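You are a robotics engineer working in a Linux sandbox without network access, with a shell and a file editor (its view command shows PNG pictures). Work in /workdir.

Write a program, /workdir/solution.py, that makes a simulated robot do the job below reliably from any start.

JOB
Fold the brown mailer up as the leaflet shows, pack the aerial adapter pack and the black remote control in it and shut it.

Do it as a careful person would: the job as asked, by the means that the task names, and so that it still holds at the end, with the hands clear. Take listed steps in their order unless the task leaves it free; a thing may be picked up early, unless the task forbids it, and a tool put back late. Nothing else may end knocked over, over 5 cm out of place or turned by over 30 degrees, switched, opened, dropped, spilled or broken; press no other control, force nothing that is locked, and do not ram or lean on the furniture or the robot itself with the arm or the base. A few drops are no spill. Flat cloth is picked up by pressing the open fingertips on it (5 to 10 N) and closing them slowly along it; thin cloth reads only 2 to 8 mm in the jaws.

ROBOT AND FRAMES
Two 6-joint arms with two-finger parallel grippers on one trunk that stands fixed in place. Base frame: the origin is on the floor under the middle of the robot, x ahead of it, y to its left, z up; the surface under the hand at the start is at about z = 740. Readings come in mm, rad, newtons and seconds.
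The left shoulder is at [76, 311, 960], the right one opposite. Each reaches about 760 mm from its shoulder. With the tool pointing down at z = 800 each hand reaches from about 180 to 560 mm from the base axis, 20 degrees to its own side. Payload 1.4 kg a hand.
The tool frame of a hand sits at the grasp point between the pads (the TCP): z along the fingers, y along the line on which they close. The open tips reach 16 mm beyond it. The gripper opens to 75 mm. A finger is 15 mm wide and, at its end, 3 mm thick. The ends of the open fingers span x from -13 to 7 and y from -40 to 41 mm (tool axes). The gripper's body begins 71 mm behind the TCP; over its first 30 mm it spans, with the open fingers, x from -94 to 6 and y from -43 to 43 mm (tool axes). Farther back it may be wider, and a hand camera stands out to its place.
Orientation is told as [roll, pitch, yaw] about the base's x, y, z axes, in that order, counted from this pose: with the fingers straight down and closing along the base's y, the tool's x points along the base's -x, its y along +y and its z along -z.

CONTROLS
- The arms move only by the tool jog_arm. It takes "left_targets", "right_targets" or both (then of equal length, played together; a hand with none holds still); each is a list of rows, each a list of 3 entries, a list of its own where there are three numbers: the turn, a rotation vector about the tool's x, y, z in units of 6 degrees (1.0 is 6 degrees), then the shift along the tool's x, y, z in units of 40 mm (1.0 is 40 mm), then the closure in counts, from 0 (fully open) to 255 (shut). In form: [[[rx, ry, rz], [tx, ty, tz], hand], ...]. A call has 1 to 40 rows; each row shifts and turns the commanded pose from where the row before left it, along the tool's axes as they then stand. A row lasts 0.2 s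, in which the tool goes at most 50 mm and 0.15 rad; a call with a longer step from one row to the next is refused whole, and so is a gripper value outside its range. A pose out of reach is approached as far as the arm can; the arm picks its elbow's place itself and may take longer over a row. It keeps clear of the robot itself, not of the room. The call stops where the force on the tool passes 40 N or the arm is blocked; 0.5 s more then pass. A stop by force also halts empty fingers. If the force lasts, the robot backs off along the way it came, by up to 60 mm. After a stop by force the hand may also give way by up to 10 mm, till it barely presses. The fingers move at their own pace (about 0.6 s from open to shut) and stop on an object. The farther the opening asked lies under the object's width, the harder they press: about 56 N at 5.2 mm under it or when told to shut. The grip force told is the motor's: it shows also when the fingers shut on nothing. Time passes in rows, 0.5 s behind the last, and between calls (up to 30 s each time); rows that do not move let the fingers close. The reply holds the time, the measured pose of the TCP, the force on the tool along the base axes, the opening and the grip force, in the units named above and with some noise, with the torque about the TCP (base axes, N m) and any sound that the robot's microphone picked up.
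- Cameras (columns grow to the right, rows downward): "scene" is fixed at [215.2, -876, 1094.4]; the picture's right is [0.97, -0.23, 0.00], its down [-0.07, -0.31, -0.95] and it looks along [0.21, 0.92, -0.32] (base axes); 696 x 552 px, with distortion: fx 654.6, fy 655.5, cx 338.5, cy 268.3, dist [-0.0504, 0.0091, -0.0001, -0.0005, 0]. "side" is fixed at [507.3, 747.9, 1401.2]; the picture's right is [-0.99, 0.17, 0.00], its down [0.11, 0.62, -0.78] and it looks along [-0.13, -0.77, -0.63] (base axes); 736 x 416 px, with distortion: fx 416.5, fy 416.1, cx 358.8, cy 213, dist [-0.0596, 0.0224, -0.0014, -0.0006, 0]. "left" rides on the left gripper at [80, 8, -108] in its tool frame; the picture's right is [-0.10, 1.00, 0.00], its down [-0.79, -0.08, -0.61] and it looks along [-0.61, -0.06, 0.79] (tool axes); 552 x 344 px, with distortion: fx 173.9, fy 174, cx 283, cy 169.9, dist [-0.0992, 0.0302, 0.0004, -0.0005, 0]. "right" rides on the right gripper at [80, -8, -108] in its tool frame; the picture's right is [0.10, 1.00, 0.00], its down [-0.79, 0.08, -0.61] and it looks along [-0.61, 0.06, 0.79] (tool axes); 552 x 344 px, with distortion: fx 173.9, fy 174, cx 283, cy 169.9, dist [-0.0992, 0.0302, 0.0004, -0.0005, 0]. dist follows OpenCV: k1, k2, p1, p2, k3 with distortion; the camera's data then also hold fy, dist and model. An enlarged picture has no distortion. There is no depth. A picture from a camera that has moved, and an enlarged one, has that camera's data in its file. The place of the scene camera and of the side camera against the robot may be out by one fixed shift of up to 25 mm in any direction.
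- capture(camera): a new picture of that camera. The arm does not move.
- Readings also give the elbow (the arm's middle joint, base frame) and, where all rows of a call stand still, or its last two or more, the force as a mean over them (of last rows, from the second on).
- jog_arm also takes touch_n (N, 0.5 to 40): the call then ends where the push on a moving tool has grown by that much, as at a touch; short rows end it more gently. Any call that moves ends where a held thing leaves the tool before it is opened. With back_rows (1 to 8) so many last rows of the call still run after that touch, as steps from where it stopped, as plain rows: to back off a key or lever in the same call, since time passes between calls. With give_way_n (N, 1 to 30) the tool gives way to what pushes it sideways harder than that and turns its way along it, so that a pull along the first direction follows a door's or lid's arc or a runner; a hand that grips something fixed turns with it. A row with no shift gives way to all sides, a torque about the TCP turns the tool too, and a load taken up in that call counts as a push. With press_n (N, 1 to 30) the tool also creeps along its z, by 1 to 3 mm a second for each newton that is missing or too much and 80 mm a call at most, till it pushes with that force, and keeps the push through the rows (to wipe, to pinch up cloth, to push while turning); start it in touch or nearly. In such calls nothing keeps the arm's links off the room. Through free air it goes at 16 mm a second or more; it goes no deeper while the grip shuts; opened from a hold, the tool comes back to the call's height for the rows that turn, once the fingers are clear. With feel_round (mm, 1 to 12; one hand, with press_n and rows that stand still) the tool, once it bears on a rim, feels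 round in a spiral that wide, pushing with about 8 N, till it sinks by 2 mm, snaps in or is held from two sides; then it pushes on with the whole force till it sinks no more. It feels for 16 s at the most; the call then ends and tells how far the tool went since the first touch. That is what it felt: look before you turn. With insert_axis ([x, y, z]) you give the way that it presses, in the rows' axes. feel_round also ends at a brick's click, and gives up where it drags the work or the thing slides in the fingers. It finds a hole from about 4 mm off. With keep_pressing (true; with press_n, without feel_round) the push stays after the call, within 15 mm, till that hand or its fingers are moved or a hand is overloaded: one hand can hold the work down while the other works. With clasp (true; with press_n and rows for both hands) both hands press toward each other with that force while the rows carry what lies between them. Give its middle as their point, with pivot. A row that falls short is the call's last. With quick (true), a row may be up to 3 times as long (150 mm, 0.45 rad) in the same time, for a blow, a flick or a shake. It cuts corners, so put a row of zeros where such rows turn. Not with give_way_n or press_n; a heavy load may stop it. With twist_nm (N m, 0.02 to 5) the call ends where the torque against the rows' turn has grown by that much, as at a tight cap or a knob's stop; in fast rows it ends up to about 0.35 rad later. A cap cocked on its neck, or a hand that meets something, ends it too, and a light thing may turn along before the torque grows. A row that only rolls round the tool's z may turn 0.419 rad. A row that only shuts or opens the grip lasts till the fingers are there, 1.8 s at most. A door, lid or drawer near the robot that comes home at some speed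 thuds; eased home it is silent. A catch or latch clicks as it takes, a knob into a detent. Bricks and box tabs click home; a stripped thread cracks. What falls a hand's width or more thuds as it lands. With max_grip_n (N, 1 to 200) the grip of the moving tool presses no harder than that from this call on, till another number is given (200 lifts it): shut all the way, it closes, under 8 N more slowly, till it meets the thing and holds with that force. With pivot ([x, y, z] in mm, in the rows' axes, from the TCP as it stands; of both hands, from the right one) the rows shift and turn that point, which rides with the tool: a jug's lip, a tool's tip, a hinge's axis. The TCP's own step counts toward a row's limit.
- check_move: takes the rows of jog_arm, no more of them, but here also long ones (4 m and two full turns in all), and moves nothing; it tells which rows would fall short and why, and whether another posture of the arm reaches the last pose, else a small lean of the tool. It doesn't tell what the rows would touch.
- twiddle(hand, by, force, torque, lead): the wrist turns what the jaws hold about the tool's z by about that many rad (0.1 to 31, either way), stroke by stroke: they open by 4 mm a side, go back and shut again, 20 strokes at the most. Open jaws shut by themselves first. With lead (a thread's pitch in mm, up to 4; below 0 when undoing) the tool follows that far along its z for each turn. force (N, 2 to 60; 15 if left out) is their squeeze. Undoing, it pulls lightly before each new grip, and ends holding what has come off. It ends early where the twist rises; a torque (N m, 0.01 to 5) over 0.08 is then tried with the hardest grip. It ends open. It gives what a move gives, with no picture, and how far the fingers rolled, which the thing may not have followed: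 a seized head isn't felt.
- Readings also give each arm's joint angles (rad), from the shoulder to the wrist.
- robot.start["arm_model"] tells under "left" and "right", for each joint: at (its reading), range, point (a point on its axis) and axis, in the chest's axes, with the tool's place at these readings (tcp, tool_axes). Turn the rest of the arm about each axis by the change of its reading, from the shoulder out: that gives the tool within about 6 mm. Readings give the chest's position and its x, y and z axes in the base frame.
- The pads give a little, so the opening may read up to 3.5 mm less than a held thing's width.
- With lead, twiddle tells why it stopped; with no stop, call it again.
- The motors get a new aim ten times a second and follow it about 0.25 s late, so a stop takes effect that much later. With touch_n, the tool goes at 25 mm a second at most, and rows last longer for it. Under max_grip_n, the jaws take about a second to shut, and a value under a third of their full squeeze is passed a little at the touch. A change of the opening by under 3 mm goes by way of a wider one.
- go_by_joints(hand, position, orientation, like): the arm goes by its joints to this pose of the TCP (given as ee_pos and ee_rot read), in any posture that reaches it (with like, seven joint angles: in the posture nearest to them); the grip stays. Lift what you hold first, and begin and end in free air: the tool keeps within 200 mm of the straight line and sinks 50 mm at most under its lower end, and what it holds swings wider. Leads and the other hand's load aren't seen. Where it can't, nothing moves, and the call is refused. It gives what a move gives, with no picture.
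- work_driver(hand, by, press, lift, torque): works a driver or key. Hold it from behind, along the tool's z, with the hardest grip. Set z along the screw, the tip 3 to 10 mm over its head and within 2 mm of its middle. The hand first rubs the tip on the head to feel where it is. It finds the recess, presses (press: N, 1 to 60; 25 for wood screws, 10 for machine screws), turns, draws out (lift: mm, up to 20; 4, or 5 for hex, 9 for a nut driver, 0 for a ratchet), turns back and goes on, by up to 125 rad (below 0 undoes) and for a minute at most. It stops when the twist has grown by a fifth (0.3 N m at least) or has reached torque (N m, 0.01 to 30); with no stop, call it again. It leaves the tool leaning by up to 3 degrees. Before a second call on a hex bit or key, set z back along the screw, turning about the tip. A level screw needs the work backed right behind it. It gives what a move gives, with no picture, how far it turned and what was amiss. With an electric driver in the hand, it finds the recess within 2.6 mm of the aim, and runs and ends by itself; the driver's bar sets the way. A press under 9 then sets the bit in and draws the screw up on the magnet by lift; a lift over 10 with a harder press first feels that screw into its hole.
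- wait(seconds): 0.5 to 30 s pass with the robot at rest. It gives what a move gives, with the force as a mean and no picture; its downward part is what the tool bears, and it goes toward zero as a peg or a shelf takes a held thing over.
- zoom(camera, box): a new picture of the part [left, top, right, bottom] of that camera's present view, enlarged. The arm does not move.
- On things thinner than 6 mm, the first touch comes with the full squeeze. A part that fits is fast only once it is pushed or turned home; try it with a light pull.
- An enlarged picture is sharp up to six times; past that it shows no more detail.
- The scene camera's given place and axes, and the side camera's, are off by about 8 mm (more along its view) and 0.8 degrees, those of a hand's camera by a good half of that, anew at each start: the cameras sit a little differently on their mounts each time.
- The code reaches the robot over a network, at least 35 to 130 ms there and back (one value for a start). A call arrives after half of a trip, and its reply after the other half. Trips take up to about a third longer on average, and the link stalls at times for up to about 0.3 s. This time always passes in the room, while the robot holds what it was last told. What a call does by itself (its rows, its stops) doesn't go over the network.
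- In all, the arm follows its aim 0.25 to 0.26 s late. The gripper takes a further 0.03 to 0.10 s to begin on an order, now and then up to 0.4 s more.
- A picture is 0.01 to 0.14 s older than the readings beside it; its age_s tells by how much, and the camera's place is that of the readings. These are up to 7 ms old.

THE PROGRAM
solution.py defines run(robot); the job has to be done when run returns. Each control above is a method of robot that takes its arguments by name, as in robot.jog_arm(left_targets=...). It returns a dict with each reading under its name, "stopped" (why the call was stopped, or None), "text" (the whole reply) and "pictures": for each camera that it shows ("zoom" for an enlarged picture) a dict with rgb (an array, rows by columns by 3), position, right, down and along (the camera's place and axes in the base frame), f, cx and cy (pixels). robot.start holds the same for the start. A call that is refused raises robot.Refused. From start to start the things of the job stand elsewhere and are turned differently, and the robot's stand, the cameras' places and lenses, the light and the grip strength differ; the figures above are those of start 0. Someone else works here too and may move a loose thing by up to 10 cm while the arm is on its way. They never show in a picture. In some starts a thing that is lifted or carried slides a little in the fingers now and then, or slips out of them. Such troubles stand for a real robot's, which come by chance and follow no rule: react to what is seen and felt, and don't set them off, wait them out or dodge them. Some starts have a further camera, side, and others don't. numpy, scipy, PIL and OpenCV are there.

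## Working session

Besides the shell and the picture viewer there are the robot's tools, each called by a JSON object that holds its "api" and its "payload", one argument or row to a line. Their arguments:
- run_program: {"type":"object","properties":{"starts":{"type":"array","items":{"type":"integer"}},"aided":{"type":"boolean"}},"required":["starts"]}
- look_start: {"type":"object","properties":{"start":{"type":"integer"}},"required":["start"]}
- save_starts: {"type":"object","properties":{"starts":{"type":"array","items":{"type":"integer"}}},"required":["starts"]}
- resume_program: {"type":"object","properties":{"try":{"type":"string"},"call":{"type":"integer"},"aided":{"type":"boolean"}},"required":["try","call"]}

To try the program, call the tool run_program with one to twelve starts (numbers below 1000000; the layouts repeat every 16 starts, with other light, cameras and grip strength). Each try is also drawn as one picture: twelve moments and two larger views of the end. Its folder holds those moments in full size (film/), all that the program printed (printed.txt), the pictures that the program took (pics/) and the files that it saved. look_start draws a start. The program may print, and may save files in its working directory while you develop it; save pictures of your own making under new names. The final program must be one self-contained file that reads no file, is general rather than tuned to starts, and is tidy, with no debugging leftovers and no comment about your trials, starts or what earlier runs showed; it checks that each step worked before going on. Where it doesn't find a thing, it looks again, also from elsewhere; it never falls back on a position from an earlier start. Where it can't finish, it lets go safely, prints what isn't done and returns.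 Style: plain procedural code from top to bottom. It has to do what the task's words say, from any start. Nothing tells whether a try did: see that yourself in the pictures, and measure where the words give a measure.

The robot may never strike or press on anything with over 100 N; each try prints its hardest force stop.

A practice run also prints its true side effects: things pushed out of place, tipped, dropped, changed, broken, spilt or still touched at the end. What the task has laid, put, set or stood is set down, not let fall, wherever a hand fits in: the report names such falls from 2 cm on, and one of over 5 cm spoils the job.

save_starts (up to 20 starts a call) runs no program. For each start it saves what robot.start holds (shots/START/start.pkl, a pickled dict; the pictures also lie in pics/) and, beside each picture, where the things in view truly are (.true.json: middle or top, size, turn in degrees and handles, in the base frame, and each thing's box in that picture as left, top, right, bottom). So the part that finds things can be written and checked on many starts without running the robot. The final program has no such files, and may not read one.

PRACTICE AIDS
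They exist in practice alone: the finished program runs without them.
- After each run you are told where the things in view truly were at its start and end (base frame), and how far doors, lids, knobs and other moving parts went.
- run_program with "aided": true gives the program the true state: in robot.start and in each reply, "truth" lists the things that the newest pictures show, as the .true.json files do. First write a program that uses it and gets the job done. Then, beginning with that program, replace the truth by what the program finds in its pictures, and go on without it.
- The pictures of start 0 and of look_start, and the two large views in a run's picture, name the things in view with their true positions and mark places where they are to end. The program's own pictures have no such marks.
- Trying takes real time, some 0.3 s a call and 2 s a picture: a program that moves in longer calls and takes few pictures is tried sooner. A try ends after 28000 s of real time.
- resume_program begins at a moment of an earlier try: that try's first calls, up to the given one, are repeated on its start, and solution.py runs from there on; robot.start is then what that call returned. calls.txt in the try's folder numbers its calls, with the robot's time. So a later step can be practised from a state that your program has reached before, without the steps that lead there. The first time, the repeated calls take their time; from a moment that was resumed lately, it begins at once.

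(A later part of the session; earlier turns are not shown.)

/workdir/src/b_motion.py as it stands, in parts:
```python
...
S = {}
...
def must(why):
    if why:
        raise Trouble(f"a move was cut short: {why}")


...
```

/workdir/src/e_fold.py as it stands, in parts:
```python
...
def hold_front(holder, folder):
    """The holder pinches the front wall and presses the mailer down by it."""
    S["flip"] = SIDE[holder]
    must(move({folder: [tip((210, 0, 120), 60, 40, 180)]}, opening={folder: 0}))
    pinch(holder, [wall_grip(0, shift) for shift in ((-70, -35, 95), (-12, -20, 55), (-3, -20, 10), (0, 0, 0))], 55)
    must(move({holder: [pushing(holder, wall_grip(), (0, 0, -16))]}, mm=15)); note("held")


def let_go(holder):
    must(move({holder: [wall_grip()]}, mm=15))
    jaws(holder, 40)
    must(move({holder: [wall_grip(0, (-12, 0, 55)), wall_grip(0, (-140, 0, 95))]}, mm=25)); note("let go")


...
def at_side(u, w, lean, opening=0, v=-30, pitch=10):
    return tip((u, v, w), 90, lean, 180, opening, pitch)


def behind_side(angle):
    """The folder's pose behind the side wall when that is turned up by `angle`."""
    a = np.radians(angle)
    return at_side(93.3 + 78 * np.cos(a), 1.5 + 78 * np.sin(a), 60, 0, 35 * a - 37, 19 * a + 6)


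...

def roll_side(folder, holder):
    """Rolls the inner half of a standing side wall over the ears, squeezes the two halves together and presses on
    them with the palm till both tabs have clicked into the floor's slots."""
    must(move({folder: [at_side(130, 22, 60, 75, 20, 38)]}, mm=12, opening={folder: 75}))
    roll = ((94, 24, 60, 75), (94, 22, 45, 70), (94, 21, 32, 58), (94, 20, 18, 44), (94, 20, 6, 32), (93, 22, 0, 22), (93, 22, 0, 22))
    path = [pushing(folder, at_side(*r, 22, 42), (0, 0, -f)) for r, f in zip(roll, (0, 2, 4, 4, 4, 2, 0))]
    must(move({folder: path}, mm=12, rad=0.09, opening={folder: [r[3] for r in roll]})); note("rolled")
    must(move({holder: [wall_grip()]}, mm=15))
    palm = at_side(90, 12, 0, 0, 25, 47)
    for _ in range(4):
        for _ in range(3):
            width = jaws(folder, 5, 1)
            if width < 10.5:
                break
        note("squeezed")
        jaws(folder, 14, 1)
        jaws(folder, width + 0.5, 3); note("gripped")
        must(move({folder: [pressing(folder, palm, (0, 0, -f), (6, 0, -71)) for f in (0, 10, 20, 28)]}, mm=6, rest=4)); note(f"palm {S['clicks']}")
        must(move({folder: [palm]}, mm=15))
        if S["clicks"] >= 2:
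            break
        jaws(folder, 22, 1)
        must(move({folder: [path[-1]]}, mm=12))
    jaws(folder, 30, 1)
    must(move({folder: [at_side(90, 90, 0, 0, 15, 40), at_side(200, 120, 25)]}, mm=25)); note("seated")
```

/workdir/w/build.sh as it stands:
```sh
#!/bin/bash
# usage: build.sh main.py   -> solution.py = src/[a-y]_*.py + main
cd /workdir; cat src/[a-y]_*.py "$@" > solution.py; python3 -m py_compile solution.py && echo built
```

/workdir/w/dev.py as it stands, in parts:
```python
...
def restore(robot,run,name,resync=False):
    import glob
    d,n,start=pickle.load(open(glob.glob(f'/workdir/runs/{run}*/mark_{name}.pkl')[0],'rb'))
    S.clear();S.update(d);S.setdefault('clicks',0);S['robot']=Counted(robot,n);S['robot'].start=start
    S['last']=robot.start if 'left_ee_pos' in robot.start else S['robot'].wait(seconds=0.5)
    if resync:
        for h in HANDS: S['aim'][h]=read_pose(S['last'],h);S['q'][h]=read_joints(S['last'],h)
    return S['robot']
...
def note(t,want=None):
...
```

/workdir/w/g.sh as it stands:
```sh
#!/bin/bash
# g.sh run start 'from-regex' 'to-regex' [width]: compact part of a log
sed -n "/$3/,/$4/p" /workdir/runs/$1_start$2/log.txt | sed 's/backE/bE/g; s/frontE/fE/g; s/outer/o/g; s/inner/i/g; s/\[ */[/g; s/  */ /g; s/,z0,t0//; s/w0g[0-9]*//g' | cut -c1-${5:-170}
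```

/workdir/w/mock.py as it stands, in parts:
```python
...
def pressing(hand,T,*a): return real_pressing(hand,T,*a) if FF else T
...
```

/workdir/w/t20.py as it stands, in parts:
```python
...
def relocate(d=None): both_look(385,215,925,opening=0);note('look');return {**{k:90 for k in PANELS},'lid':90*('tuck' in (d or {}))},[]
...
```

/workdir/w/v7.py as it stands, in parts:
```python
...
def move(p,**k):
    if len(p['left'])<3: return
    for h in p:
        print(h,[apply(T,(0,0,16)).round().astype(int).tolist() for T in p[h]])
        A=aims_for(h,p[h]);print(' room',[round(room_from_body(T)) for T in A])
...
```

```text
truly, parts that move: brown mailer right front ear turns from 90 (shut) to 0 (open) degrees: -0 at the start, -38 to 172 on the way, 89.5 at the end; brown mailer front wall turns from 90 (shut) to 0 (open) degrees: 0 at the start, -0.3 to 152.2 on the way, 88.8 at the end; brown mailer right outer wall turns from 90 (shut) to 0 (open) degrees: -0 at the start, -0 to 90.4 on the way, 89.6 at the end; brown mailer tuck flap turns from 90 (shut) to 0 (open) degrees: -0 at the start, -0 to 115.2 on the way, 88.3 at the end; brown mailer right wall top turns from 90 (shut) to 0 (open) degrees: -0 at the start, -0.1 to 89.6 on the way, 88.4 at the end; brown mailer lid turns from 90 (shut) to 0 (open) degrees: -0 at the start, -24.8 to 91.3 on the way, 91.2 at the end; brown mailer right inner wall turns from 90 (shut) to 0 (open) degrees: -0 at the start, -0.1 to 111.6 on the way, 91 at the end; brown mailer right lid wing turns from 90 (shut) to 0 (open) degrees: 0 at the start, 0 to 172 on the way, 103.2 at the end
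The mailer is folded, packed and shut.

start 25: the program ran to its end; ended at 624 s after 274 calls; force stops 0; side effects: none; picture: runs/086_start25/film.png
truly, at the start (base frame, mm): brown mailer middle [336.0, -96.0, 741.0], turned -43.0 degrees; aerial adapter pack middle [240.0, -448.0, 750.0], turned -156.0 degrees; brown mailer inside top [339.0, -93.0, 743.0], turned -43.0 degrees; black remote control middle [331.0, 259.0, 749.0], turned 31.0 degrees; brown mailer left back ear middle [312.0, 46.0, 741.0], turned to 0.0 degrees (shut 90.0, open 0.0); brown mailer right front ear middle [360.0, -238.0, 741.0], turned to -0.0 degrees (shut 90.0, open 0.0); brown mailer left outer wall middle [245.0, -10.0, 741.0], turned to -0.0 degrees (shut 90.0, open 0.0); brown mailer left wall top middle [220.0, 14.0, 741.0], turned to 0.0 degrees (shut 90.0, open 0.0); brown mailer left inner wall middle [195.0, 37.0, 741.0], turned to 0.0 degrees (shut 90.0, open 0.0); brown mailer front wall middle [276.0, -160.0, 741.0], turned to 0.0 degrees (shut 90.0, open 0.0); brown mailer left lid wing middle [380.0, 103.0, 741.0], turned to 0.0 degrees (shut 90.0, open 0.0); brown mailer right outer wall middle [427.0, -182.0, 741.0], turned to -0.0 degrees (shut 90.0, open 0.0); brown mailer back wall middle [397.0, -32.0, 741.0], turned to -0.0 degrees (shut 90.0, open 0.0); brown mailer left front ear middle [193.0, -80.0, 741.0], turned to -0.0 degrees (shut 90.0, open 0.0); brown mailer right wall top middle [452.0, -206.0, 741.0], turned to 0.0 degrees (shut 90.0, open 0.0); brown mailer right inner wall middle [477.0, -230.0, 741.0], turned to 0.0 degrees (shut 90.0, open 0.0)
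truly, at the end (base frame, mm): brown mailer middle [451.0, 44.0, 741.0], turned -85.0 degrees; aerial adapter pack middle [459.0, 16.0, 753.0], turned -174.0 degrees; brown mailer inside top [455.0, 44.0, 743.0], turned -85.0 degrees; black remote control middle [450.0, 77.0, 752.0], turned 94.0 degrees; brown mailer left wall top middle [443.0, 133.0, 805.0], turned to 90.1 degrees (shut 90.0, open 0.0); brown mailer left front ear middle [411.0, 130.0, 772.0], turned to 89.5 degrees (shut 90.0, open 0.0); brown mailer left outer wall middle [443.0, 137.0, 773.0], turned to 89.6 degrees (shut 90.0, open 0.0); brown mailer left inner wall middle [443.0, 130.0, 774.0], turned to 89.3 degrees (shut 90.0, open 0.0); brown mailer left lid wing middle [445.0, 120.0, 780.0], turned to 103.3 degrees (shut 90.0, open 0.0); brown mailer left back ear middle [474.0, 136.0, 771.0], turned to 89.5 degrees (shut 90.0, open 0.0); brown mailer right wall top middle [460.0, -46.0, 805.0], turned to 87.7 degrees (shut 90.0, open 0.0); brown mailer lid middle [452.0, 44.0, 802.0], turned to 91.5 degrees (shut 90.0, open 0.0); brown mailer right outer wall middle [460.0, -50.0, 773.0], turned to 89.6 degrees (shut 90.0, open 0.0); brown mailer right inner wall middle [459.0, -42.0, 774.0], turned to 91.6 degrees (shut 90.0, open 0.0); brown mailer front wall middle [394.0, 38.0, 773.0], turned to 88.4 degrees (shut 90.0, open 0.0); brown mailer tuck flap middle [398.0, 39.0, 772.0], turned to 88.1 degrees (shut 90.0, open 0.0)
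truly, parts that move: brown mailer left back ear turns from 90 (shut) to 0 (open) degrees: 0 at the start, -74.8 to 172 on the way, 89.5 at the end; brown mailer right front ear turns from 90 (shut) to 0 (open) degrees: -0 at the start, -38.2 to 172 on the way, 89.5 at the end; brown mailer left outer wall turns from 90 (shut) to 0 (open) degrees: -0 at the start, -0 to 90.4 on the way, 89.6 at the end; brown mailer left wall top turns from 90 (shut) to 0 (open) degrees: 0 at the start, 0 to 91.2 on the way, 90.1 at the end; brown mailer left inner wall turns from 90 (shut) to 0 (open) degrees: 0 at the start, 0 to 109.9 on the way, 89.3 at the end; brown mailer front wall turns from 90 (shut) to 0 (open) degrees: 0 at the start, 0 to 152.3 on the way, 88.4 at the end; brown mailer left lid wing turns from 90 (shut) to 0 (open) degrees: 0 at the start, 0 to 172 on the way, 103.3 at the end; brown mailer right outer wall turns from 90 (shut) to 0 (open) degrees: -0 at the start, -0 to 90.5 on the way, 89.6 at the end
The mailer is folded, packed and shut.

start 16: the program ran to its end; ended at 624 s after 270 calls; force stops 0; side effects: none; picture: runs/086_start16/film.png
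truly, at the start (base frame, mm): brown mailer middle [388.0, 44.0, 741.0], turned 121.0 degrees; aerial adapter pack middle [436.0, -421.0, 750.0], turned 39.0 degrees; brown mailer inside top [385.0, 42.0, 743.0], turned 121.0 degrees; black remote control middle [423.0, 341.0, 749.0], turned -9.0 degrees; brown mailer right outer wall middle [324.0, 151.0, 741.0], turned to -0.0 degrees (shut 90.0, open 0.0); brown mailer right back ear middle [255.0, 98.0, 741.0], turned to 0.0 degrees (shut 90.0, open 0.0); brown mailer right wall top middle [306.0, 181.0, 741.0], turned to 0.0 degrees (shut 90.0, open 0.0); brown mailer right inner wall middle [289.0, 211.0, 741.0], turned to 0.0 degrees (shut 90.0, open 0.0); brown mailer right front ear middle [404.0, 187.0, 741.0], turned to -0.0 degrees (shut 90.0, open 0.0); brown mailer back wall middle [313.0, -1.0, 741.0], turned to -0.0 degrees (shut 90.0, open 0.0); brown mailer front wall middle [464.0, 89.0, 741.0], turned to 0.0 degrees (shut 90.0, open 0.0); brown mailer right lid wing middle [184.0, 45.0, 741.0], turned to 0.0 degrees (shut 90.0, open 0.0); brown mailer lid middle [238.0, -45.0, 741.0], turned to -0.0 degrees (shut 90.0, open 0.0); brown mailer left back ear middle [373.0, -99.0, 741.0], turned to 0.0 degrees (shut 90.0, open 0.0); brown mailer left outer wall middle [452.0, -63.0, 741.0], turned to -0.0 degrees (shut 90.0, open 0.0); brown mailer left front ear middle [522.0, -10.0, 741.0], turned to -0.0 degrees (shut 90.0, open 0.0)
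truly, at the end (base frame, mm): brown mailer middle [441.0, 32.0, 741.0], turned -85.0 degrees; aerial adapter pack middle [443.0, 5.0, 753.0], turned 6.0 degrees; brown mailer inside top [445.0, 33.0, 743.0], turned -85.0 degrees; black remote control middle [444.0, 63.0, 752.0], turned -85.0 degrees; brown mailer left wall top middle [433.0, 122.0, 805.0], turned to 90.0 degrees (shut 90.0, open 0.0); brown mailer left front ear middle [401.0, 119.0, 772.0], turned to 89.5 degrees (shut 90.0, open 0.0); brown mailer left outer wall middle [433.0, 125.0, 773.0], turned to 89.6 degrees (shut 90.0, open 0.0); brown mailer left inner wall middle [434.0, 118.0, 774.0], turned to 89.3 degrees (shut 90.0, open 0.0); brown mailer left lid wing middle [437.0, 109.0, 780.0], turned to 103.3 degrees (shut 90.0, open 0.0); brown mailer left back ear middle [465.0, 125.0, 772.0], turned to 89.5 degrees (shut 90.0, open 0.0); brown mailer right wall top middle [450.0, -58.0, 805.0], turned to 89.7 degrees (shut 90.0, open 0.0); brown mailer right front ear middle [418.0, -60.0, 772.0], turned to 89.5 degrees (shut 90.0, open 0.0); brown mailer right outer wall middle [450.0, -61.0, 773.0], turned to 89.6 degrees (shut 90.0, open 0.0); brown mailer right inner wall middle [449.0, -54.0, 774.0], turned to 89.7 degrees (shut 90.0, open 0.0); brown mailer lid middle [444.0, 32.0, 802.0], turned to 92.9 degrees (shut 90.0, open 0.0); brown mailer right lid wing middle [451.0, -44.0, 780.0], turned to 103.2 degrees (shut 90.0, open 0.0)
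truly, parts that move: brown mailer right outer wall turns from 90 (shut) to 0 (open) degrees: -0 at the start, -0 to 90.1 on the way, 89.6 at the end; brown mailer right back ear turns from 90 (shut) to 0 (open) degrees: 0 at the start, -74 to 172 on the way, 89.5 at the end; brown mailer right wall top turns from 90 (shut) to 0 (open) degrees: 0 at the start, 0 to 90.4 on the way, 89.7 at the end; brown mailer right inner wall turns from 90 (shut) to 0 (open) degrees: 0 at the start, 0 to 111.6 on the way, 89.7 at the end; brown mailer right front ear turns from 90 (shut) to 0 (open) degrees: -0 at the start, -25.2 to 172 on the way, 89.5 at the end; brown mailer back wall turns from 90 (shut) to 0 (open) degrees: -0 at the start, -0.1 to 159.9 on the way, 89.6 at the end; brown mailer front wall turns from 90 (shut) to 0 (open) degrees: 0 at the start, 0 to 148 on the way, 89 at the end; brown mailer right lid wing turns from 90 (shut) to 0 (open) degrees: 0 at the start, -0.3 to 172 on the way, 103.2 at the end
The mailer is folded, packed and shut.

start 23: the program ran to its end; ended at 611 s after 266 calls; force stops 0; side effects: none; picture: runs/086_start23/film.png
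truly, at the start (base frame, mm): brown mailer middle [383.0, 13.0, 741.0], turned -144.0 degrees; aerial adapter pack middle [301.0, -244.0, 750.0], turned -54.0 degrees; brown mailer inside top [386.0, 10.0, 743.0], turned -144.0 degrees; black remote control middle [293.0, 221.0, 749.0], turned -148.0 degrees; brown mailer right back ear middle [340.0, -124.0, 741.0], turned to 0.0 degrees (shut 90.0, open 0.0); brown mailer front wall middle [332.0, 85.0, 741.0], turned to 0.0 degrees (shut 90.0, open 0.0); brown mailer right outer wall middle [281.0, -59.0, 741.0], turned to -0.0 degrees (shut 90.0, open 0.0); brown mailer right wall top middle [253.0, -80.0, 741.0], turned to 0.0 degrees (shut 90.0, open 0.0); brown mailer right inner wall middle [225.0, -99.0, 741.0], turned to 0.0 degrees (shut 90.0, open 0.0); brown mailer right lid wing middle [399.0, -190.0, 741.0], turned to 0.0 degrees (shut 90.0, open 0.0); brown mailer left front ear middle [426.0, 151.0, 741.0], turned to -0.0 degrees (shut 90.0, open 0.0); brown mailer right front ear middle [239.0, 17.0, 741.0], turned to -0.0 degrees (shut 90.0, open 0.0); brown mailer back wall middle [434.0, -58.0, 741.0], turned to -0.0 degrees (shut 90.0, open 0.0); brown mailer lid middle [485.0, -129.0, 741.0], turned to -0.0 degrees (shut 90.0, open 0.0); brown mailer left outer wall middle [485.0, 86.0, 741.0], turned to -0.0 degrees (shut 90.0, open 0.0); brown mailer left wall top middle [513.0, 106.0, 741.0], turned to 0.0 degrees (shut 90.0, open 0.0)
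truly, at the end (base frame, mm): brown mailer middle [449.0, 39.0, 741.0], turned -85.0 degrees; aerial adapter pack middle [452.0, 11.0, 753.0], turned 6.0 degrees; brown mailer inside top [453.0, 39.0, 743.0], turned -85.0 degrees; black remote control middle [448.0, 73.0, 752.0], turned -87.0 degrees; brown mailer left wall top middle [441.0, 129.0, 805.0], turned to 89.7 degrees (shut 90.0, open 0.0); brown mailer left front ear middle [409.0, 126.0, 772.0], turned to 89.5 degrees (shut 90.0, open 0.0); brown mailer left outer wall middle [440.0, 132.0, 773.0], turned to 89.6 degrees (shut 90.0, open 0.0); brown mailer left inner wall middle [441.0, 125.0, 774.0], turned to 89.6 degrees (shut 90.0, open 0.0); brown mailer left lid wing middle [445.0, 116.0, 780.0], turned to 103.3 degrees (shut 90.0, open 0.0); brown mailer left back ear middle [472.0, 132.0, 772.0], turned to 89.5 degrees (shut 90.0, open 0.0); brown mailer right wall top middle [457.0, -51.0, 805.0], turned to 89.1 degrees (shut 90.0, open 0.0); brown mailer right front ear middle [425.0, -54.0, 772.0], turned to 89.5 degrees (shut 90.0, open 0.0); brown mailer lid middle [451.0, 39.0, 802.0], turned to 92.9 degrees (shut 90.0, open 0.0); brown mailer right outer wall middle [457.0, -54.0, 773.0], turned to 89.6 degrees (shut 90.0, open 0.0); brown mailer right inner wall middle [456.0, -47.0, 774.0], turned to 90.2 degrees (shut 90.0, open 0.0); brown mailer front wall middle [392.0, 34.0, 773.0], turned to 88.7 degrees (shut 90.0, open 0.0)
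truly, parts that move: brown mailer right back ear turns from 90 (shut) to 0 (open) degrees: 0 at the start, -75.6 to 172 on the way, 89.5 at the end; brown mailer front wall turns from 90 (shut) to 0 (open) degrees: 0 at the start, 0 to 149.7 on the way, 88.7 at the end; brown mailer right outer wall turns from 90 (shut) to 0 (open) degrees: -0 at the start, -0 to 90 on the way, 89.6 at the end; brown mailer right wall top turns from 90 (shut) to 0 (open) degrees: 0 at the start, 0 to 89.8 on the way, 89.1 at the end; brown mailer right inner wall turns from 90 (shut) to 0 (open) degrees: 0 at the start, 0 to 110.7 on the way, 90.2 at the end; brown mailer right lid wing turns from 90 (shut) to 0 (open) degrees: 0 at the start, -0.4 to 172 on the way, 103.2 at the end; brown mailer left front ear turns from 90 (shut) to 0 (open) degrees: -0 at the start, -29.5 to 172 on the way, 89.5 at the end; brown mailer right front ear turns from 90 (shut) to 0 (open) degrees: -0 at the start, -29.5 to 172 on the way, 89.5 at the end
The mailer is folded, packed and shut.

start 27: the program ran to its end; ended at 621 s after 279 calls; force stops 0; side effects: none; picture: runs/086_start27/film.png
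truly, at the start (base frame, mm): brown mailer middle [510.0, 5.0, 741.0], turned 68.0 degrees; aerial adapter pack middle [588.0, -366.0, 750.0], turned 134.0 degrees; brown mailer inside top [506.0, 7.0, 743.0], turned 68.0 degrees; black remote control middle [426.0, 299.0, 749.0], turned -35.0 degrees; brown mailer right lid wing middle [386.0, 168.0, 741.0], turned to 0.0 degrees (shut 90.0, open 0.0); brown mailer left inner wall middle [438.0, -175.0, 741.0], turned to 0.0 degrees (shut 90.0, open 0.0); brown mailer tuck flap middle [271.0, 100.0, 741.0], turned to -0.0 degrees (shut 90.0, open 0.0)
truly, at the end (base frame, mm): brown mailer middle [442.0, 29.0, 741.0], turned -86.0 degrees; aerial adapter pack middle [447.0, 4.0, 753.0], turned -177.0 degrees; brown mailer inside top [446.0, 29.0, 743.0], turned -86.0 degrees; black remote control middle [446.0, 64.0, 752.0], turned -87.0 degrees; brown mailer left wall top middle [436.0, 119.0, 805.0], turned to 89.2 degrees (shut 90.0, open 0.0); brown mailer left front ear middle [404.0, 117.0, 772.0], turned to 89.5 degrees (shut 90.0, open 0.0); brown mailer left outer wall middle [436.0, 122.0, 773.0], turned to 89.6 degrees (shut 90.0, open 0.0); brown mailer left inner wall middle [436.0, 115.0, 774.0], turned to 90.1 degrees (shut 90.0, open 0.0); brown mailer left lid wing middle [440.0, 106.0, 780.0], turned to 103.3 degrees (shut 90.0, open 0.0); brown mailer left back ear middle [468.0, 121.0, 772.0], turned to 89.5 degrees (shut 90.0, open 0.0); brown mailer right wall top middle [448.0, -61.0, 805.0], turned to 90.2 degrees (shut 90.0, open 0.0); brown mailer right front ear middle [416.0, -63.0, 772.0], turned to 89.5 degrees (shut 90.0, open 0.0); brown mailer right outer wall middle [448.0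, -64.0, 773.0], turned to 89.6 degrees (shut 90.0, open 0.0); brown mailer lid middle [444.0, 29.0, 802.0], turned to 93.3 degrees (shut 90.0, open 0.0); brown mailer right inner wall middle [447.0, -57.0, 774.0], turned to 89.2 degrees (shut 90.0, open 0.0); brown mailer right lid wing middle [450.0, -47.0, 780.0], turned to 103.2 degrees (shut 90.0, open 0.0)
truly, parts that move: brown mailer right lid wing turns from 90 (shut) to 0 (open) degrees: 0 at the start, -0.2 to 172 on the way, 103.2 at the end; brown mailer left inner wall turns from 90 (shut) to 0 (open) degrees: 0 at the start, 0 to 110.2 on the way, 90.1 at the end; brown mailer tuck flap turns from 90 (shut) to 0 (open) degrees: -0 at the start, -0.7 to 115.2 on the way, 86.1 at the end; brown mailer left wall top turns from 90 (shut) to 0 (open) degrees: 0 at the start, 0 to 90.3 on the way, 89.2 at the end; brown mailer right back ear turns from 90 (shut) to 0 (open) degrees: 0 at the start, -71.1 to 172 on the way, 89.5 at the end; brown mailer lid turns from 90 (shut) to 0 (open) degrees: -0 at the start, -23.1 to 93.3 on the way, 93.3 at the end; brown mailer left outer wall turns from 90 (shut) to 0 (open) degrees: -0 at the start, -0 to 90.2 on the way, 89.6 at the end; brown mailer left back ear turns from 90 (shut) to 0 (open) degrees: 0 at the start, -71.1 to 172 on the way, 89.5 at the end
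The mailer is folded, packed and shut.

start 28: the program ran to its end; ended at 655 s after 295 calls; force stops 0; side effects: none; picture: runs/086_start28/film.png
truly, at the start (base frame, mm): brown mailer middle [396.0, -84.0, 741.0], turned -135.0 degrees; aerial adapter pack middle [425.0, -437.0, 750.0], turned 87.0 degrees; brown mailer inside top [399.0, -87.0, 743.0], turned -135.0 degrees; black remote control middle [555.0, 219.0, 749.0], turned 101.0 degrees; brown mailer right outer wall middle [309.0, -173.0, 741.0], turned to -0.0 degrees (shut 90.0, open 0.0); brown mailer right back ear middle [377.0, -227.0, 741.0], turned to 0.0 degrees (shut 90.0, open 0.0); brown mailer right wall top middle [284.0, -198.0, 741.0], turned to 0.0 degrees (shut 90.0, open 0.0); brown mailer right inner wall middle [260.0, -223.0, 741.0], turned to 0.0 degrees (shut 90.0, open 0.0); brown mailer right front ear middle [254.0, -105.0, 741.0], turned to -0.0 degrees (shut 90.0, open 0.0); brown mailer back wall middle [459.0, -146.0, 741.0], turned to -0.0 degrees (shut 90.0, open 0.0); brown mailer right lid wing middle [447.0, -282.0, 741.0], turned to 0.0 degrees (shut 90.0, open 0.0); brown mailer front wall middle [334.0, -23.0, 741.0], turned to 0.0 degrees (shut 90.0, open 0.0); brown mailer lid middle [521.0, -207.0, 741.0], turned to -0.0 degrees (shut 90.0, open 0.0); brown mailer left back ear middle [539.0, -63.0, 741.0], turned to 0.0 degrees (shut 90.0, open 0.0); brown mailer left outer wall middle [484.0, 5.0, 741.0], turned to -0.0 degrees (shut 90.0, open 0.0); brown mailer tuck flap middle [580.0, -265.0, 741.0], turned to -0.0 degrees (shut 90.0, open 0.0)
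truly, at the end (base frame, mm): brown mailer middle [447.0, 38.0, 741.0], turned -86.0 degrees; aerial adapter pack middle [446.0, 7.0, 753.0], turned -175.0 degrees; brown mailer inside top [451.0, 39.0, 743.0], turned -86.0 degrees; brown mailer left wall top middle [441.0, 128.0, 805.0], turned to 79.9 degrees (shut 90.0, open 0.0); brown mailer left front ear middle [409.0, 126.0, 772.0], turned to 89.5 degrees (shut 90.0, open 0.0); brown mailer left outer wall middle [440.0, 132.0, 773.0], turned to 89.6 degrees (shut 90.0, open 0.0); brown mailer left inner wall middle [441.0, 125.0, 775.0], turned to 99.3 degrees (shut 90.0, open 0.0); brown mailer left lid wing middle [444.0, 115.0, 780.0], turned to 103.3 degrees (shut 90.0, open 0.0); brown mailer left back ear middle [472.0, 131.0, 772.0], turned to 89.5 degrees (shut 90.0, open 0.0); brown mailer right wall top middle [453.0, -52.0, 805.0], turned to 88.5 degrees (shut 90.0, open 0.0); brown mailer right front ear middle [421.0, -54.0, 772.0], turned to 89.5 degrees (shut 90.0, open 0.0); brown mailer lid middle [449.0, 39.0, 802.0], turned to 92.8 degrees (shut 90.0, open 0.0); brown mailer right outer wall middle [454.0, -55.0, 773.0], turned to 89.6 degrees (shut 90.0, open 0.0); brown mailer right inner wall middle [453.0, -48.0, 774.0], turned to 90.9 degrees (shut 90.0, open 0.0); brown mailer right lid wing middle [455.0, -38.0, 780.0], turned to 103.2 degrees (shut 90.0, open 0.0); brown mailer front wall middle [390.0, 34.0, 773.0], turned to 88.6 degrees (shut 90.0, open 0.0)
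truly, parts that move: brown mailer right outer wall turns from 90 (shut) to 0 (open) degrees: -0 at the start, -0 to 90.3 on the way, 89.6 at the end; brown mailer right back ear turns from 90 (shut) to 0 (open) degrees: 0 at the start, -72.4 to 172 on the way, 89.5 at the end; brown mailer right wall top turns from 90 (shut) to 0 (open) degrees: 0 at the start, 0 to 89.8 on the way, 88.5 at the end; brown mailer right inner wall turns from 90 (shut) to 0 (open) degrees: 0 at the start, 0 to 111.4 on the way, 90.9 at the end; brown mailer right front ear turns from 90 (shut) to 0 (open) degrees: -0 at the start, -31.7 to 172 on the way, 89.5 at the end; brown mailer back wall turns from 90 (shut) to 0 (open) degrees: -0 at the start, -0 to 159.5 on the way, 89.6 at the end; brown mailer right lid wing turns from 90 (shut) to 0 (open) degrees: 0 at the start, 0 to 172 on the way, 103.2 at the end; brown mailer front wall turns from 90 (shut) to 0 (open) degrees: 0 at the start, 0 to 150.4 on the way, 88.6 at the end
The mailer is folded, packed and shut.

start 47: the program ran to its end; ended at 614 s after 268 calls; force stops 0; side effects: none; picture: runs/086_start47/film.png
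truly, at the start (base frame, mm): brown mailer middle [297.0, -20.0, 741.0], turned -88.0 degrees; aerial adapter pack middle [283.0, -416.0, 750.0], turned 65.0 degrees; brown mailer inside top [301.0, -20.0, 743.0], turned -88.0 degrees; black remote control middle [354.0, 287.0, 749.0], turned -84.0 degrees; brown mailer left outer wall middle [292.0, 105.0, 741.0], turned to -0.0 degrees (shut 90.0, open 0.0); brown mailer left front ear middle [206.0, 91.0, 741.0], turned to -0.0 degrees (shut 90.0, open 0.0); brown mailer left wall top middle [290.0, 140.0, 741.0], turned to 0.0 degrees (shut 90.0, open 0.0); brown mailer left inner wall middle [289.0, 174.0, 741.0], turned to 0.0 degrees (shut 90.0, open 0.0); brown mailer right wall top middle [304.0, -179.0, 741.0], turned to 0.0 degrees (shut 90.0, open 0.0); brown mailer right outer wall middle [303.0, -145.0, 741.0], turned to -0.0 degrees (shut 90.0, open 0.0); brown mailer right inner wall middle [306.0, -214.0, 741.0], turned to 0.0 degrees (shut 90.0, open 0.0); brown mailer front wall middle [210.0, -24.0, 741.0], turned to 0.0 degrees (shut 90.0, open 0.0); brown mailer left back ear middle [379.0, 99.0, 741.0], turned to 0.0 degrees (shut 90.0, open 0.0); brown mailer right front ear middle [216.0, -138.0, 741.0], turned to -0.0 degrees (shut 90.0, open 0.0); brown mailer back wall middle [385.0, -16.0, 741.0], turned to -0.0 degrees (shut 90.0, open 0.0); brown mailer right back ear middle [389.0, -131.0, 741.0], turned to 0.0 degrees (shut 90.0, open 0.0)
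truly, at the end (base frame, mm): brown mailer middle [444.0, 32.0, 741.0], turned -84.0 degrees; aerial adapter pack middle [449.0, 2.0, 753.0], turned -175.0 degrees; brown mailer inside top [448.0, 32.0, 743.0], turned -84.0 degrees; black remote control middle [445.0, 67.0, 752.0], turned -86.0 degrees; brown mailer left wall top middle [435.0, 122.0, 805.0], turned to 89.5 degrees (shut 90.0, open 0.0); brown mailer left front ear middle [403.0, 119.0, 772.0], turned to 89.5 degrees (shut 90.0, open 0.0); brown mailer left outer wall middle [435.0, 125.0, 773.0], turned to 89.6 degrees (shut 90.0, open 0.0); brown mailer left inner wall middle [436.0, 118.0, 774.0], turned to 89.8 degrees (shut 90.0, open 0.0); brown mailer left lid wing middle [439.0, 109.0, 780.0], turned to 103.3 degrees (shut 90.0, open 0.0); brown mailer left back ear middle [467.0, 125.0, 772.0], turned to 89.5 degrees (shut 90.0, open 0.0); brown mailer right wall top middle [454.0, -58.0, 805.0], turned to 89.2 degrees (shut 90.0, open 0.0); brown mailer right front ear middle [422.0, -61.0, 772.0], turned to 89.5 degrees (shut 90.0, open 0.0); brown mailer right outer wall middle [454.0, -61.0, 773.0], turned to 89.6 degrees (shut 90.0, open 0.0); brown mailer right inner wall middle [453.0, -54.0, 774.0], turned to 90.1 degrees (shut 90.0, open 0.0); brown mailer lid middle [447.0, 32.0, 802.0], turned to 92.9 degrees (shut 90.0, open 0.0); brown mailer right lid wing middle [455.0, -44.0, 780.0], turned to 103.2 degrees (shut 90.0, open 0.0)
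truly, parts that move: brown mailer left outer wall turns from 90 (shut) to 0 (open) degrees: -0 at the start, -0 to 90.3 on the way, 89.6 at the end; brown mailer left front ear turns from 90 (shut) to 0 (open) degrees: -0 at the start, -32.8 to 172 on the way, 89.5 at the end; brown mailer left wall top turns from 90 (shut) to 0 (open) degrees: 0 at the start, 0 to 90.7 on the way, 89.5 at the end; brown mailer left inner wall turns from 90 (shut) to 0 (open) degrees: 0 at the start, 0 to 112.1 on the way, 89.8 at the end; brown mailer right wall top turns from 90 (shut) to 0 (open) degrees: 0 at the start, 0 to 89.8 on the way, 89.2 at the end; brown mailer right outer wall turns from 90 (shut) to 0 (open) degrees: -0 at the start, -0 to 90 on the way, 89.6 at the end; brown mailer right inner wall turns from 90 (shut) to 0 (open) degrees: 0 at the start, 0 to 110 on the way, 90.1 at the end; brown mailer front wall turns from 90 (shut) to 0 (open) degrees: 0 at the start, 0 to 150.7 on the way, 88.8 at the end
The mailer is folded, packed and shut.

start 45: the program ran to its end; ended at 645 s after 292 calls; force stops 0; side effects: none; picture: runs/086_start45/film.png
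truly, at the start (base frame, mm): brown mailer middle [414.0, -37.0, 741.0], turned -101.0 degrees; aerial adapter pack middle [419.0, -401.0, 750.0], turned 83.0 degrees; brown mailer inside top [418.0, -37.0, 743.0], turned -101.0 degrees; black remote control middle [520.0, 355.0, 749.0], turned 134.0 degrees; brown mailer right front ear middle [307.0, -133.0, 741.0], turned to -0.0 degrees (shut 90.0, open 0.0); brown mailer right outer wall middle [390.0, -159.0, 741.0], turned to -0.0 degrees (shut 90.0, open 0.0); brown mailer right wall top middle [383.0, -193.0, 741.0], turned to 0.0 degrees (shut 90.0, open 0.0); brown mailer right inner wall middle [377.0, -227.0, 741.0], turned to 0.0 degrees (shut 90.0, open 0.0); brown mailer front wall middle [328.0, -20.0, 741.0], turned to 0.0 degrees (shut 90.0, open 0.0); brown mailer right back ear middle [477.0, -166.0, 741.0], turned to 0.0 degrees (shut 90.0, open 0.0); brown mailer back wall middle [501.0, -54.0, 741.0], turned to -0.0 degrees (shut 90.0, open 0.0); brown mailer left front ear middle [351.0, 93.0, 741.0], turned to -0.0 degrees (shut 90.0, open 0.0); brown mailer right lid wing middle [565.0, -174.0, 741.0], turned to 0.0 degrees (shut 90.0, open 0.0); brown mailer left outer wall middle [438.0, 86.0, 741.0], turned to -0.0 degrees (shut 90.0, open 0.0); brown mailer lid middle [585.0, -70.0, 741.0], turned to -0.0 degrees (shut 90.0, open 0.0); brown mailer left back ear middle [521.0, 59.0, 741.0], turned to 0.0 degrees (shut 90.0, open 0.0)
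truly, at the end (base frame, mm): brown mailer middle [439.0, 26.0, 741.0], turned -85.0 degrees; aerial adapter pack middle [447.0, -2.0, 753.0], turned -174.0 degrees; brown mailer inside top [443.0, 26.0, 743.0], turned -85.0 degrees; black remote control middle [442.0, 58.0, 752.0], turned 94.0 degrees; brown mailer left wall top middle [432.0, 116.0, 805.0], turned to 88.3 degrees (shut 90.0, open 0.0); brown mailer left front ear middle [400.0, 113.0, 772.0], turned to 89.5 degrees (shut 90.0, open 0.0); brown mailer left outer wall middle [431.0, 119.0, 773.0], turned to 89.6 degrees (shut 90.0, open 0.0); brown mailer left inner wall middle [432.0, 112.0, 774.0], turned to 91.1 degrees (shut 90.0, open 0.0); brown mailer left lid wing middle [435.0, 103.0, 780.0], turned to 103.3 degrees (shut 90.0, open 0.0); brown mailer left back ear middle [463.0, 118.0, 772.0], turned to 89.5 degrees (shut 90.0, open 0.0); brown mailer right wall top middle [447.0, -64.0, 805.0], turned to 89.9 degrees (shut 90.0, open 0.0); brown mailer right front ear middle [415.0, -66.0, 772.0], turned to 89.5 degrees (shut 90.0, open 0.0); brown mailer right outer wall middle [447.0, -67.0, 773.0], turned to 89.6 degrees (shut 90.0, open 0.0); brown mailer lid middle [441.0, 26.0, 802.0], turned to 92.5 degrees (shut 90.0, open 0.0); brown mailer right inner wall middle [447.0, -60.0, 774.0], turned to 89.5 degrees (shut 90.0, open 0.0); brown mailer right lid wing middle [448.0, -50.0, 780.0], turned to 103.1 degrees (shut 90.0, open 0.0)
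truly, parts that move: brown mailer right front ear turns from 90 (shut) to 0 (open) degrees: -0 at the start, -35.7 to 172 on the way, 89.5 at the end; brown mailer right outer wall turns from 90 (shut) to 0 (open) degrees: -0 at the start, -0 to 90.3 on the way, 89.6 at the end; brown mailer right wall top turns from 90 (shut) to 0 (open) degrees: 0 at the start, 0 to 90.8 on the way, 89.9 at the end; brown mailer right inner wall turns from 90 (shut) to 0 (open) degrees: 0 at the start, 0 to 110.6 on the way, 89.5 at the end; brown mailer front wall turns from 90 (shut) to 0 (open) degrees: 0 at the start, 0 to 151.6 on the way, 89 at the end; brown mailer right back ear turns from 90 (shut) to 0 (open) degrees: 0 at the start, -69.1 to 172 on the way, 89.5 at the end; brown mailer back wall turns from 90 (shut) to 0 (open) degrees: -0 at the start, -0 to 158.8 on the way, 89.9 at the end; brown mailer left front ear turns from 90 (shut) to 0 (open) degrees: -0 at the start, -35.7 to 172 on the way, 89.5 at the end
The mailer is folded, packed and shut.
```

```bash
cd /workdir && cp -r src src_bak_086 && w/g.sh 086 28 'MARK fold_in_ears' 'MARK fold_sides' 150 | grep -v "^SEEN\|^under\|^down\|^tilted"; echo; grep -B2 -A2 "force on the tool" runs/086_start19/log.txt | cut -c1-170; echo; grep -c "^palm" runs/086_*/log.txt | tr '\n' ' '
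```

```text
MARK fold_in_ears call 142
held t=338 L[-213 0 119]F[0 -1 0] R[58 -57 38]F[-2 -1 18]w2g60 off-1,1,0,z1,t0 
upright t=343 L[-77 62 33]F[-1 3 -1] off-1,1,0,z1,t0 back=92
stands t=357 L[-94 21 76]F[-2 0 0] off2,2,0,z1,t0 back=77 bE-=89 i-=2 o-=89 top-=3
 stop: stopped in row 21 (left hand): the held thing left the tool; the commanded pose is now the measured one clicks 0
 stop: stopped in row 3 (left hand): the held thing left the tool; the commanded pose is now the measured one clicks 0
rolled t=370 L[-82 12 15]F[-1 -1 1]w22g1 off2,4,-1,z1,t0 back=80 fE-=91 i-=120 top-=48
squeezed t=374 L[-87 14 15]F[-2 -1 0]w9g36 R[55 -54 42]F[2 0 1]w2g59 off3,5,-1,z1,t0 i-=123 top-=56
 stop: stopped in row 3 (left hand): the held thing left the tool; the commanded pose is now the measured one clicks 0
gripped t=378 off3,6,-1,z1,t0 i-=120 top-=60
palm 2 t=386 [heard: click, click] L[-91 15 5]F[2 -5 35]w9g9 R[54 -48 42]F[-1 0 1]w2g60 off4,12,-2,z3,t2 back=83 i-=100 top-=80
seated t=392 L[-202 -30 120]F[1 -1 -1]w30g0 R[55 -51 42]F[0 1 0]w2g60 off3,8,-1,z2,t1 
let go t=397 R[195 -57 133]F[-1 0 -2]w39g0 off2,7,-1 i-=99
MARK side- call 180
held t=414 L[-58 -63 38]F[-1 -1 21]w3g60 R[211 1 121]F[1 0 1] off1,0,-0,z1,t0 
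upright t=419 R[79 62 33]F[1 3 0] off1,-1,-1,z1,t1 back=90
stands t=433 R[92 17 80]F[1 -1 2] off-3,-1,-0,z1,t0 i+=3 o+=88 top+=8
rolled t=440 R[79 13 18]F[2 -3 2]w21g13 off-4,0,1 bE+=90 fE+=90 i+=86 o+=90 top+=81
 stop: stopped in row 1 (right hand): the held thing left the tool; the commanded pose is now the measured one clicks 0
squeezed t=446 L[-57 -56 42]F[-1 1 0]w3g60 R[84 16 19]F[1 -2 0]w9g31 off-4,3,1,z1,t0 i+=111 top+=69
gripped t=449 R[84 19 20]F[0 -1 1]w9g25 off-4,3,1,z1,t0 
 stop: stopped in row 1 (right hand): the held thing left the tool; the commanded pose is now the measured one clicks 0
palm 0 t=460 L[-56 -53 42]F[-1 0 -1]w3g60 R[92 18 10]F[2 -2 35]w10g6 off-3,5,1,z1,t0 i+=109
squeezed t=466 R[85 23 18]F[1 0 1]w9g42 off-2,6,1,z1,t0 
gripped t=468 off-2,6,1 top+=71
palm 2 t=476 [heard: click, click] R[93 20 8]F[0 -1 31]w10g4 off-2,6,1,z1,t0 i+=91 top+=90
seated t=482 R[203 -30 119]F[-1 2 0]w30g0 off-1,6,-0,z1,t0 
let go t=486 L[-193 -58 136]F[0 -1 -2]w39g0 off-1,6,-0 
MARK side+ call 223
MARK fold_sides call 223

dragged 13 t=73 L[151 -13 32]F[0 -1 -2]w0g36 R[-103 196  31]F[0 1 0]w0g38 off-10,-14,1,z1,t0 
blank t=75 L[132 -76 144]F[2 0 0]w75g0 R[-26 152 145]F[1 0 0]w75g0 off3,-4,-1,z1,t0  vs wanted -56,82,-35
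   stop: stopped in row 28 (right hand): the force on the tool passed its limit at 40 N (the readings are from after th clicks 0
dragged 25 t=86 L[65 -92 42]F[1 0 0]w0g40 R[-95 251 38]F[2 1 -1]w0g0 off-14,4,-1,z1,t0 
blank t=88 L[22 -68 145]F[2 -1 -1]w75g0 R[20 214 140]F[-1 -1 -1]w75g0 off-0,-6,-0,z1,t0  vs wanted -14,10,-1

runs/086_start16/log.txt:2 runs/086_start19/log.txt:2 runs/086_start20/log.txt:2 runs/086_start22/log.txt:2 runs/086_start23/log.txt:2 runs/086_start25/log.txt:3 runs/086_start27/log.txt:2 runs/086_start28/log.txt:3 runs/086_start45/log.txt:2 runs/086_start47/log.txt:2 
```

```bash
cd /workdir && grep -h "^palm" runs/086_*/log.txt runs/084_*/log.txt | sed 's/\[ */[/g; s/  */ /g; s/t=[0-9]* //; s/backE/bE/g; s/frontE/fE/g; s/outer/o/g; s/inner/i/g;s/\[heard: click, click\]/cc/' | cut -c1-130
```

```text
palm 2 cc L[-90 17 2]F[4 -9 33]w10g8 R[56 -50 43]F[0 0 -1]w2g55 off5,10,-1,z1,t0 i-=89 top-=91
palm 2 cc R[90 19 5]F[-1 -4 31]w9g4 off-6,6,1,z1,t0 i+=90 top+=90
palm 2 cc L[-96 16 4]F[0 -7 36]w10g5 off0,8,-3,z1,t0 i-=88 top-=93
palm 2 cc R[92 20 13]F[1 -4 37]w10g9 off-4,2,0,z1,t0 i+=91 top+=89
palm 2 L[-89 17 2]F[4 -8 32]w10g2 off6,6,-2,z1,t1 i-=89 top-=92
palm 2 cc L[-55 -52 42]F[1 1 0]w3g51 R[90 18 5]F[-1 -7 32]w10g5 off-6,6,1,z1,t0 i+=90 top+=90
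palm 2 cc L[-95 20 9]F[0 -6 34]w10g0 off2,7,-1,z1,t0 back=88 i-=88 top-=92
palm 2 cc L[-55 -52 43]F[-1 1 1]w2g58 R[95 22 13]F[1 -3 34]w10g6 off-5,7,1,z1,t0 i+=91 top+=90
palm 2 L[-90 18 5]F[2 -7 34]w9g5 R[55 -50 42]F[0 0 0]w3g51 off4,7,-1,z1,t0 i-=90 top-=91
palm 2 cc R[92 20 9]F[0 -4 33]w9g5 off-6,5,1,z1,t0 i+=91 top+=90
palm 2 cc L[-92 19 4]F[4 -8 32]w9g2 off6,7,-2,z1,t0 i-=89 top-=91
palm 0 L[-56 -51 43]F[-2 1 0]w2g52 R[92 20 12]F[4 -3 37]w10g10 off-3,9,1,z1,t0 i+=109
palm 2 cc R[93 21 10]F[2 -2 32]w10g6 off-2,10,1,z1,t0 i+=92 top+=89
palm 2 cc L[-89 19 6]F[1 -7 35]w9g5 R[57 -52 41]F[-1 0 0]w3g52 off6,5,-0,z1,t0 i-=90 top-=90
palm 2 R[88 16 3]F[-1 -8 33]w9g4 off-5,4,1,z1,t0 i+=90 top+=91
palm 2 cc L[-91 15 5]F[2 -5 35]w9g9 R[54 -48 42]F[-1 0 1]w2g60 off4,12,-2,z3,t2 back=83 i-=100 top-=80
palm 0 L[-56 -53 42]F[-1 0 -1]w3g60 R[92 18 10]F[2 -2 35]w10g6 off-3,5,1,z1,t0 i+=109
palm 2 cc R[93 20 8]F[0 -1 31]w10g4 off-2,6,1,z1,t0 i+=91 top+=90
palm 2 cc L[-96 24 11]F[0 0 32]w10g4 R[56 -53 41]F[1 -1 0]w3g50 off4,5,-1,z1,t0 i-=90 top-=90
palm 2 cc R[87 16 3]F[-3 -8 34]w9g2 off-6,4,1,z1,t0 i+=90 top+=91
palm 2 cc L[-91 18 7]F[0 -7 32]w10g5 off5,8,-1,z1,t0 i-=90 top-=90
palm 2 cc L[-56 -52 40]F[1 2 -1]w2g56 R[89 19 6]F[-3 -4 30]w10g3 off-7,6,1,z1,t0 i+=91 top+=90
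palm 2 cc L[-89 17 5]F[2 -6 33]w10g4 off4,6,-2,z1,t0 i-=90 top-=91
palm 2 cc L[-57 -51 41]F[1 2 0]w3g58 R[89 17 6]F[-1 -7 34]w10g5 off-7,8,2,z1,t0 i+=90 top+=90
palm 2 cc L[-93 18 5]F[3 -6 33]w10g0 off5,8,-3,z1,t1 i-=89 top-=91
palm 2 L[-56 -53 42]F[-1 -1 1]w3g54 R[90 22 13]F[2 -2 36]w10g4 off-5,5,1,z1,t0 i+=92 top+=89
palm 2 cc L[-96 22 10]F[-1 -4 33]w10g1 off2,2,-1,z1,t0 i-=87 top-=93
palm 2 cc R[93 22 13]F[2 -3 35]w10g4 off-6,6,1,z1,t0 i+=91 top+=89
palm 2 cc L[-93 19 8]F[-1 -4 32]w10g3 off6,4,-1,z1,t0 back=87 i-=90 top-=90
palm 2 L[-56 -52 42]F[1 1 1]w3g52 R[91 18 5]F[-2 -7 35]w10g1 off-4,6,2,z1,t0 i+=90 top+=90
palm 2 cc L[-95 20 8]F[-1 -4 33]w10g2 off5,4,-2,z1,t0 i-=91 top-=90
palm 2 R[87 15 2]F[-4 -10 34]w10g4 off-5,6,1,z1,t0 i+=90 top+=90
palm 2 cc L[-90 17 6]F[1 -4 32]w10g2 off5,12,-1,z1,t0 front=88 i-=90 top-=90
palm 2 cc R[92 19 6]F[-1 1 30]w9g4 off-6,4,1,z1,t0 i+=90 top+=90
```

```bash
cd /workdir && python3 - <<'E'
def sub(f,a,b):
    s=open(f).read();assert s.count(a)==1,(f,a,s.count(a));open(f,'w').write(s.replace(a,b))
sub('src/e_fold.py','''        must(move({folder: [pressing(folder, palm, (0, 0, -f), (6, 0, -71)) for f in (0, 10, 20, 28)]}, mm=6, rest=4)); note(f"palm {S['clicks']}")
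        must(move({folder: [palm]}, mm=15))
        if S["clicks"] >= 2:
            break
''','''        press_side(folder)
        if S["clicks"] >= 2:
            press_side(folder)
            break
''')
sub('src/e_fold.py','''    palm = at_side(90, 12, 0, 0, 25, 47)
''','')
sub('src/e_fold.py','''def roll_side(folder, holder):''','''def press_side(hand):
    palm = at_side(90, 12, 0, 0, 25, 47)
    must(move({hand: [pressing(hand, palm, (0, 0, -f), (6, 0, -71)) for f in (0, 10, 20, 28)]}, mm=6, rest=4)); note(f"palm {S['clicks']}")
    must(move({hand: [palm]}, mm=15))


def roll_side(folder, holder):''')
sub('src/e_fold.py','''    them with the palm till both tabs have clicked into the floor's slots."""''','''    them with the palm till both tabs have clicked into the floor's slots. One more press takes them right home."""''')
E
cat > w/p2.py <<'E'
def main(robot):
    robot=restore(robot,'086_start28','side-')
    folder,holder='left','right'
    note('resumed')
    hold_front(holder,folder)
    must(move({folder: [behind_side(92)]}, mm=20));note('behind')
    roll_side(folder,holder);let_go(holder)
    relocate({"outer-": range(0, 91, 15)})
E
w/build.sh w/dev.py w/p2.py
```

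```text
built
```

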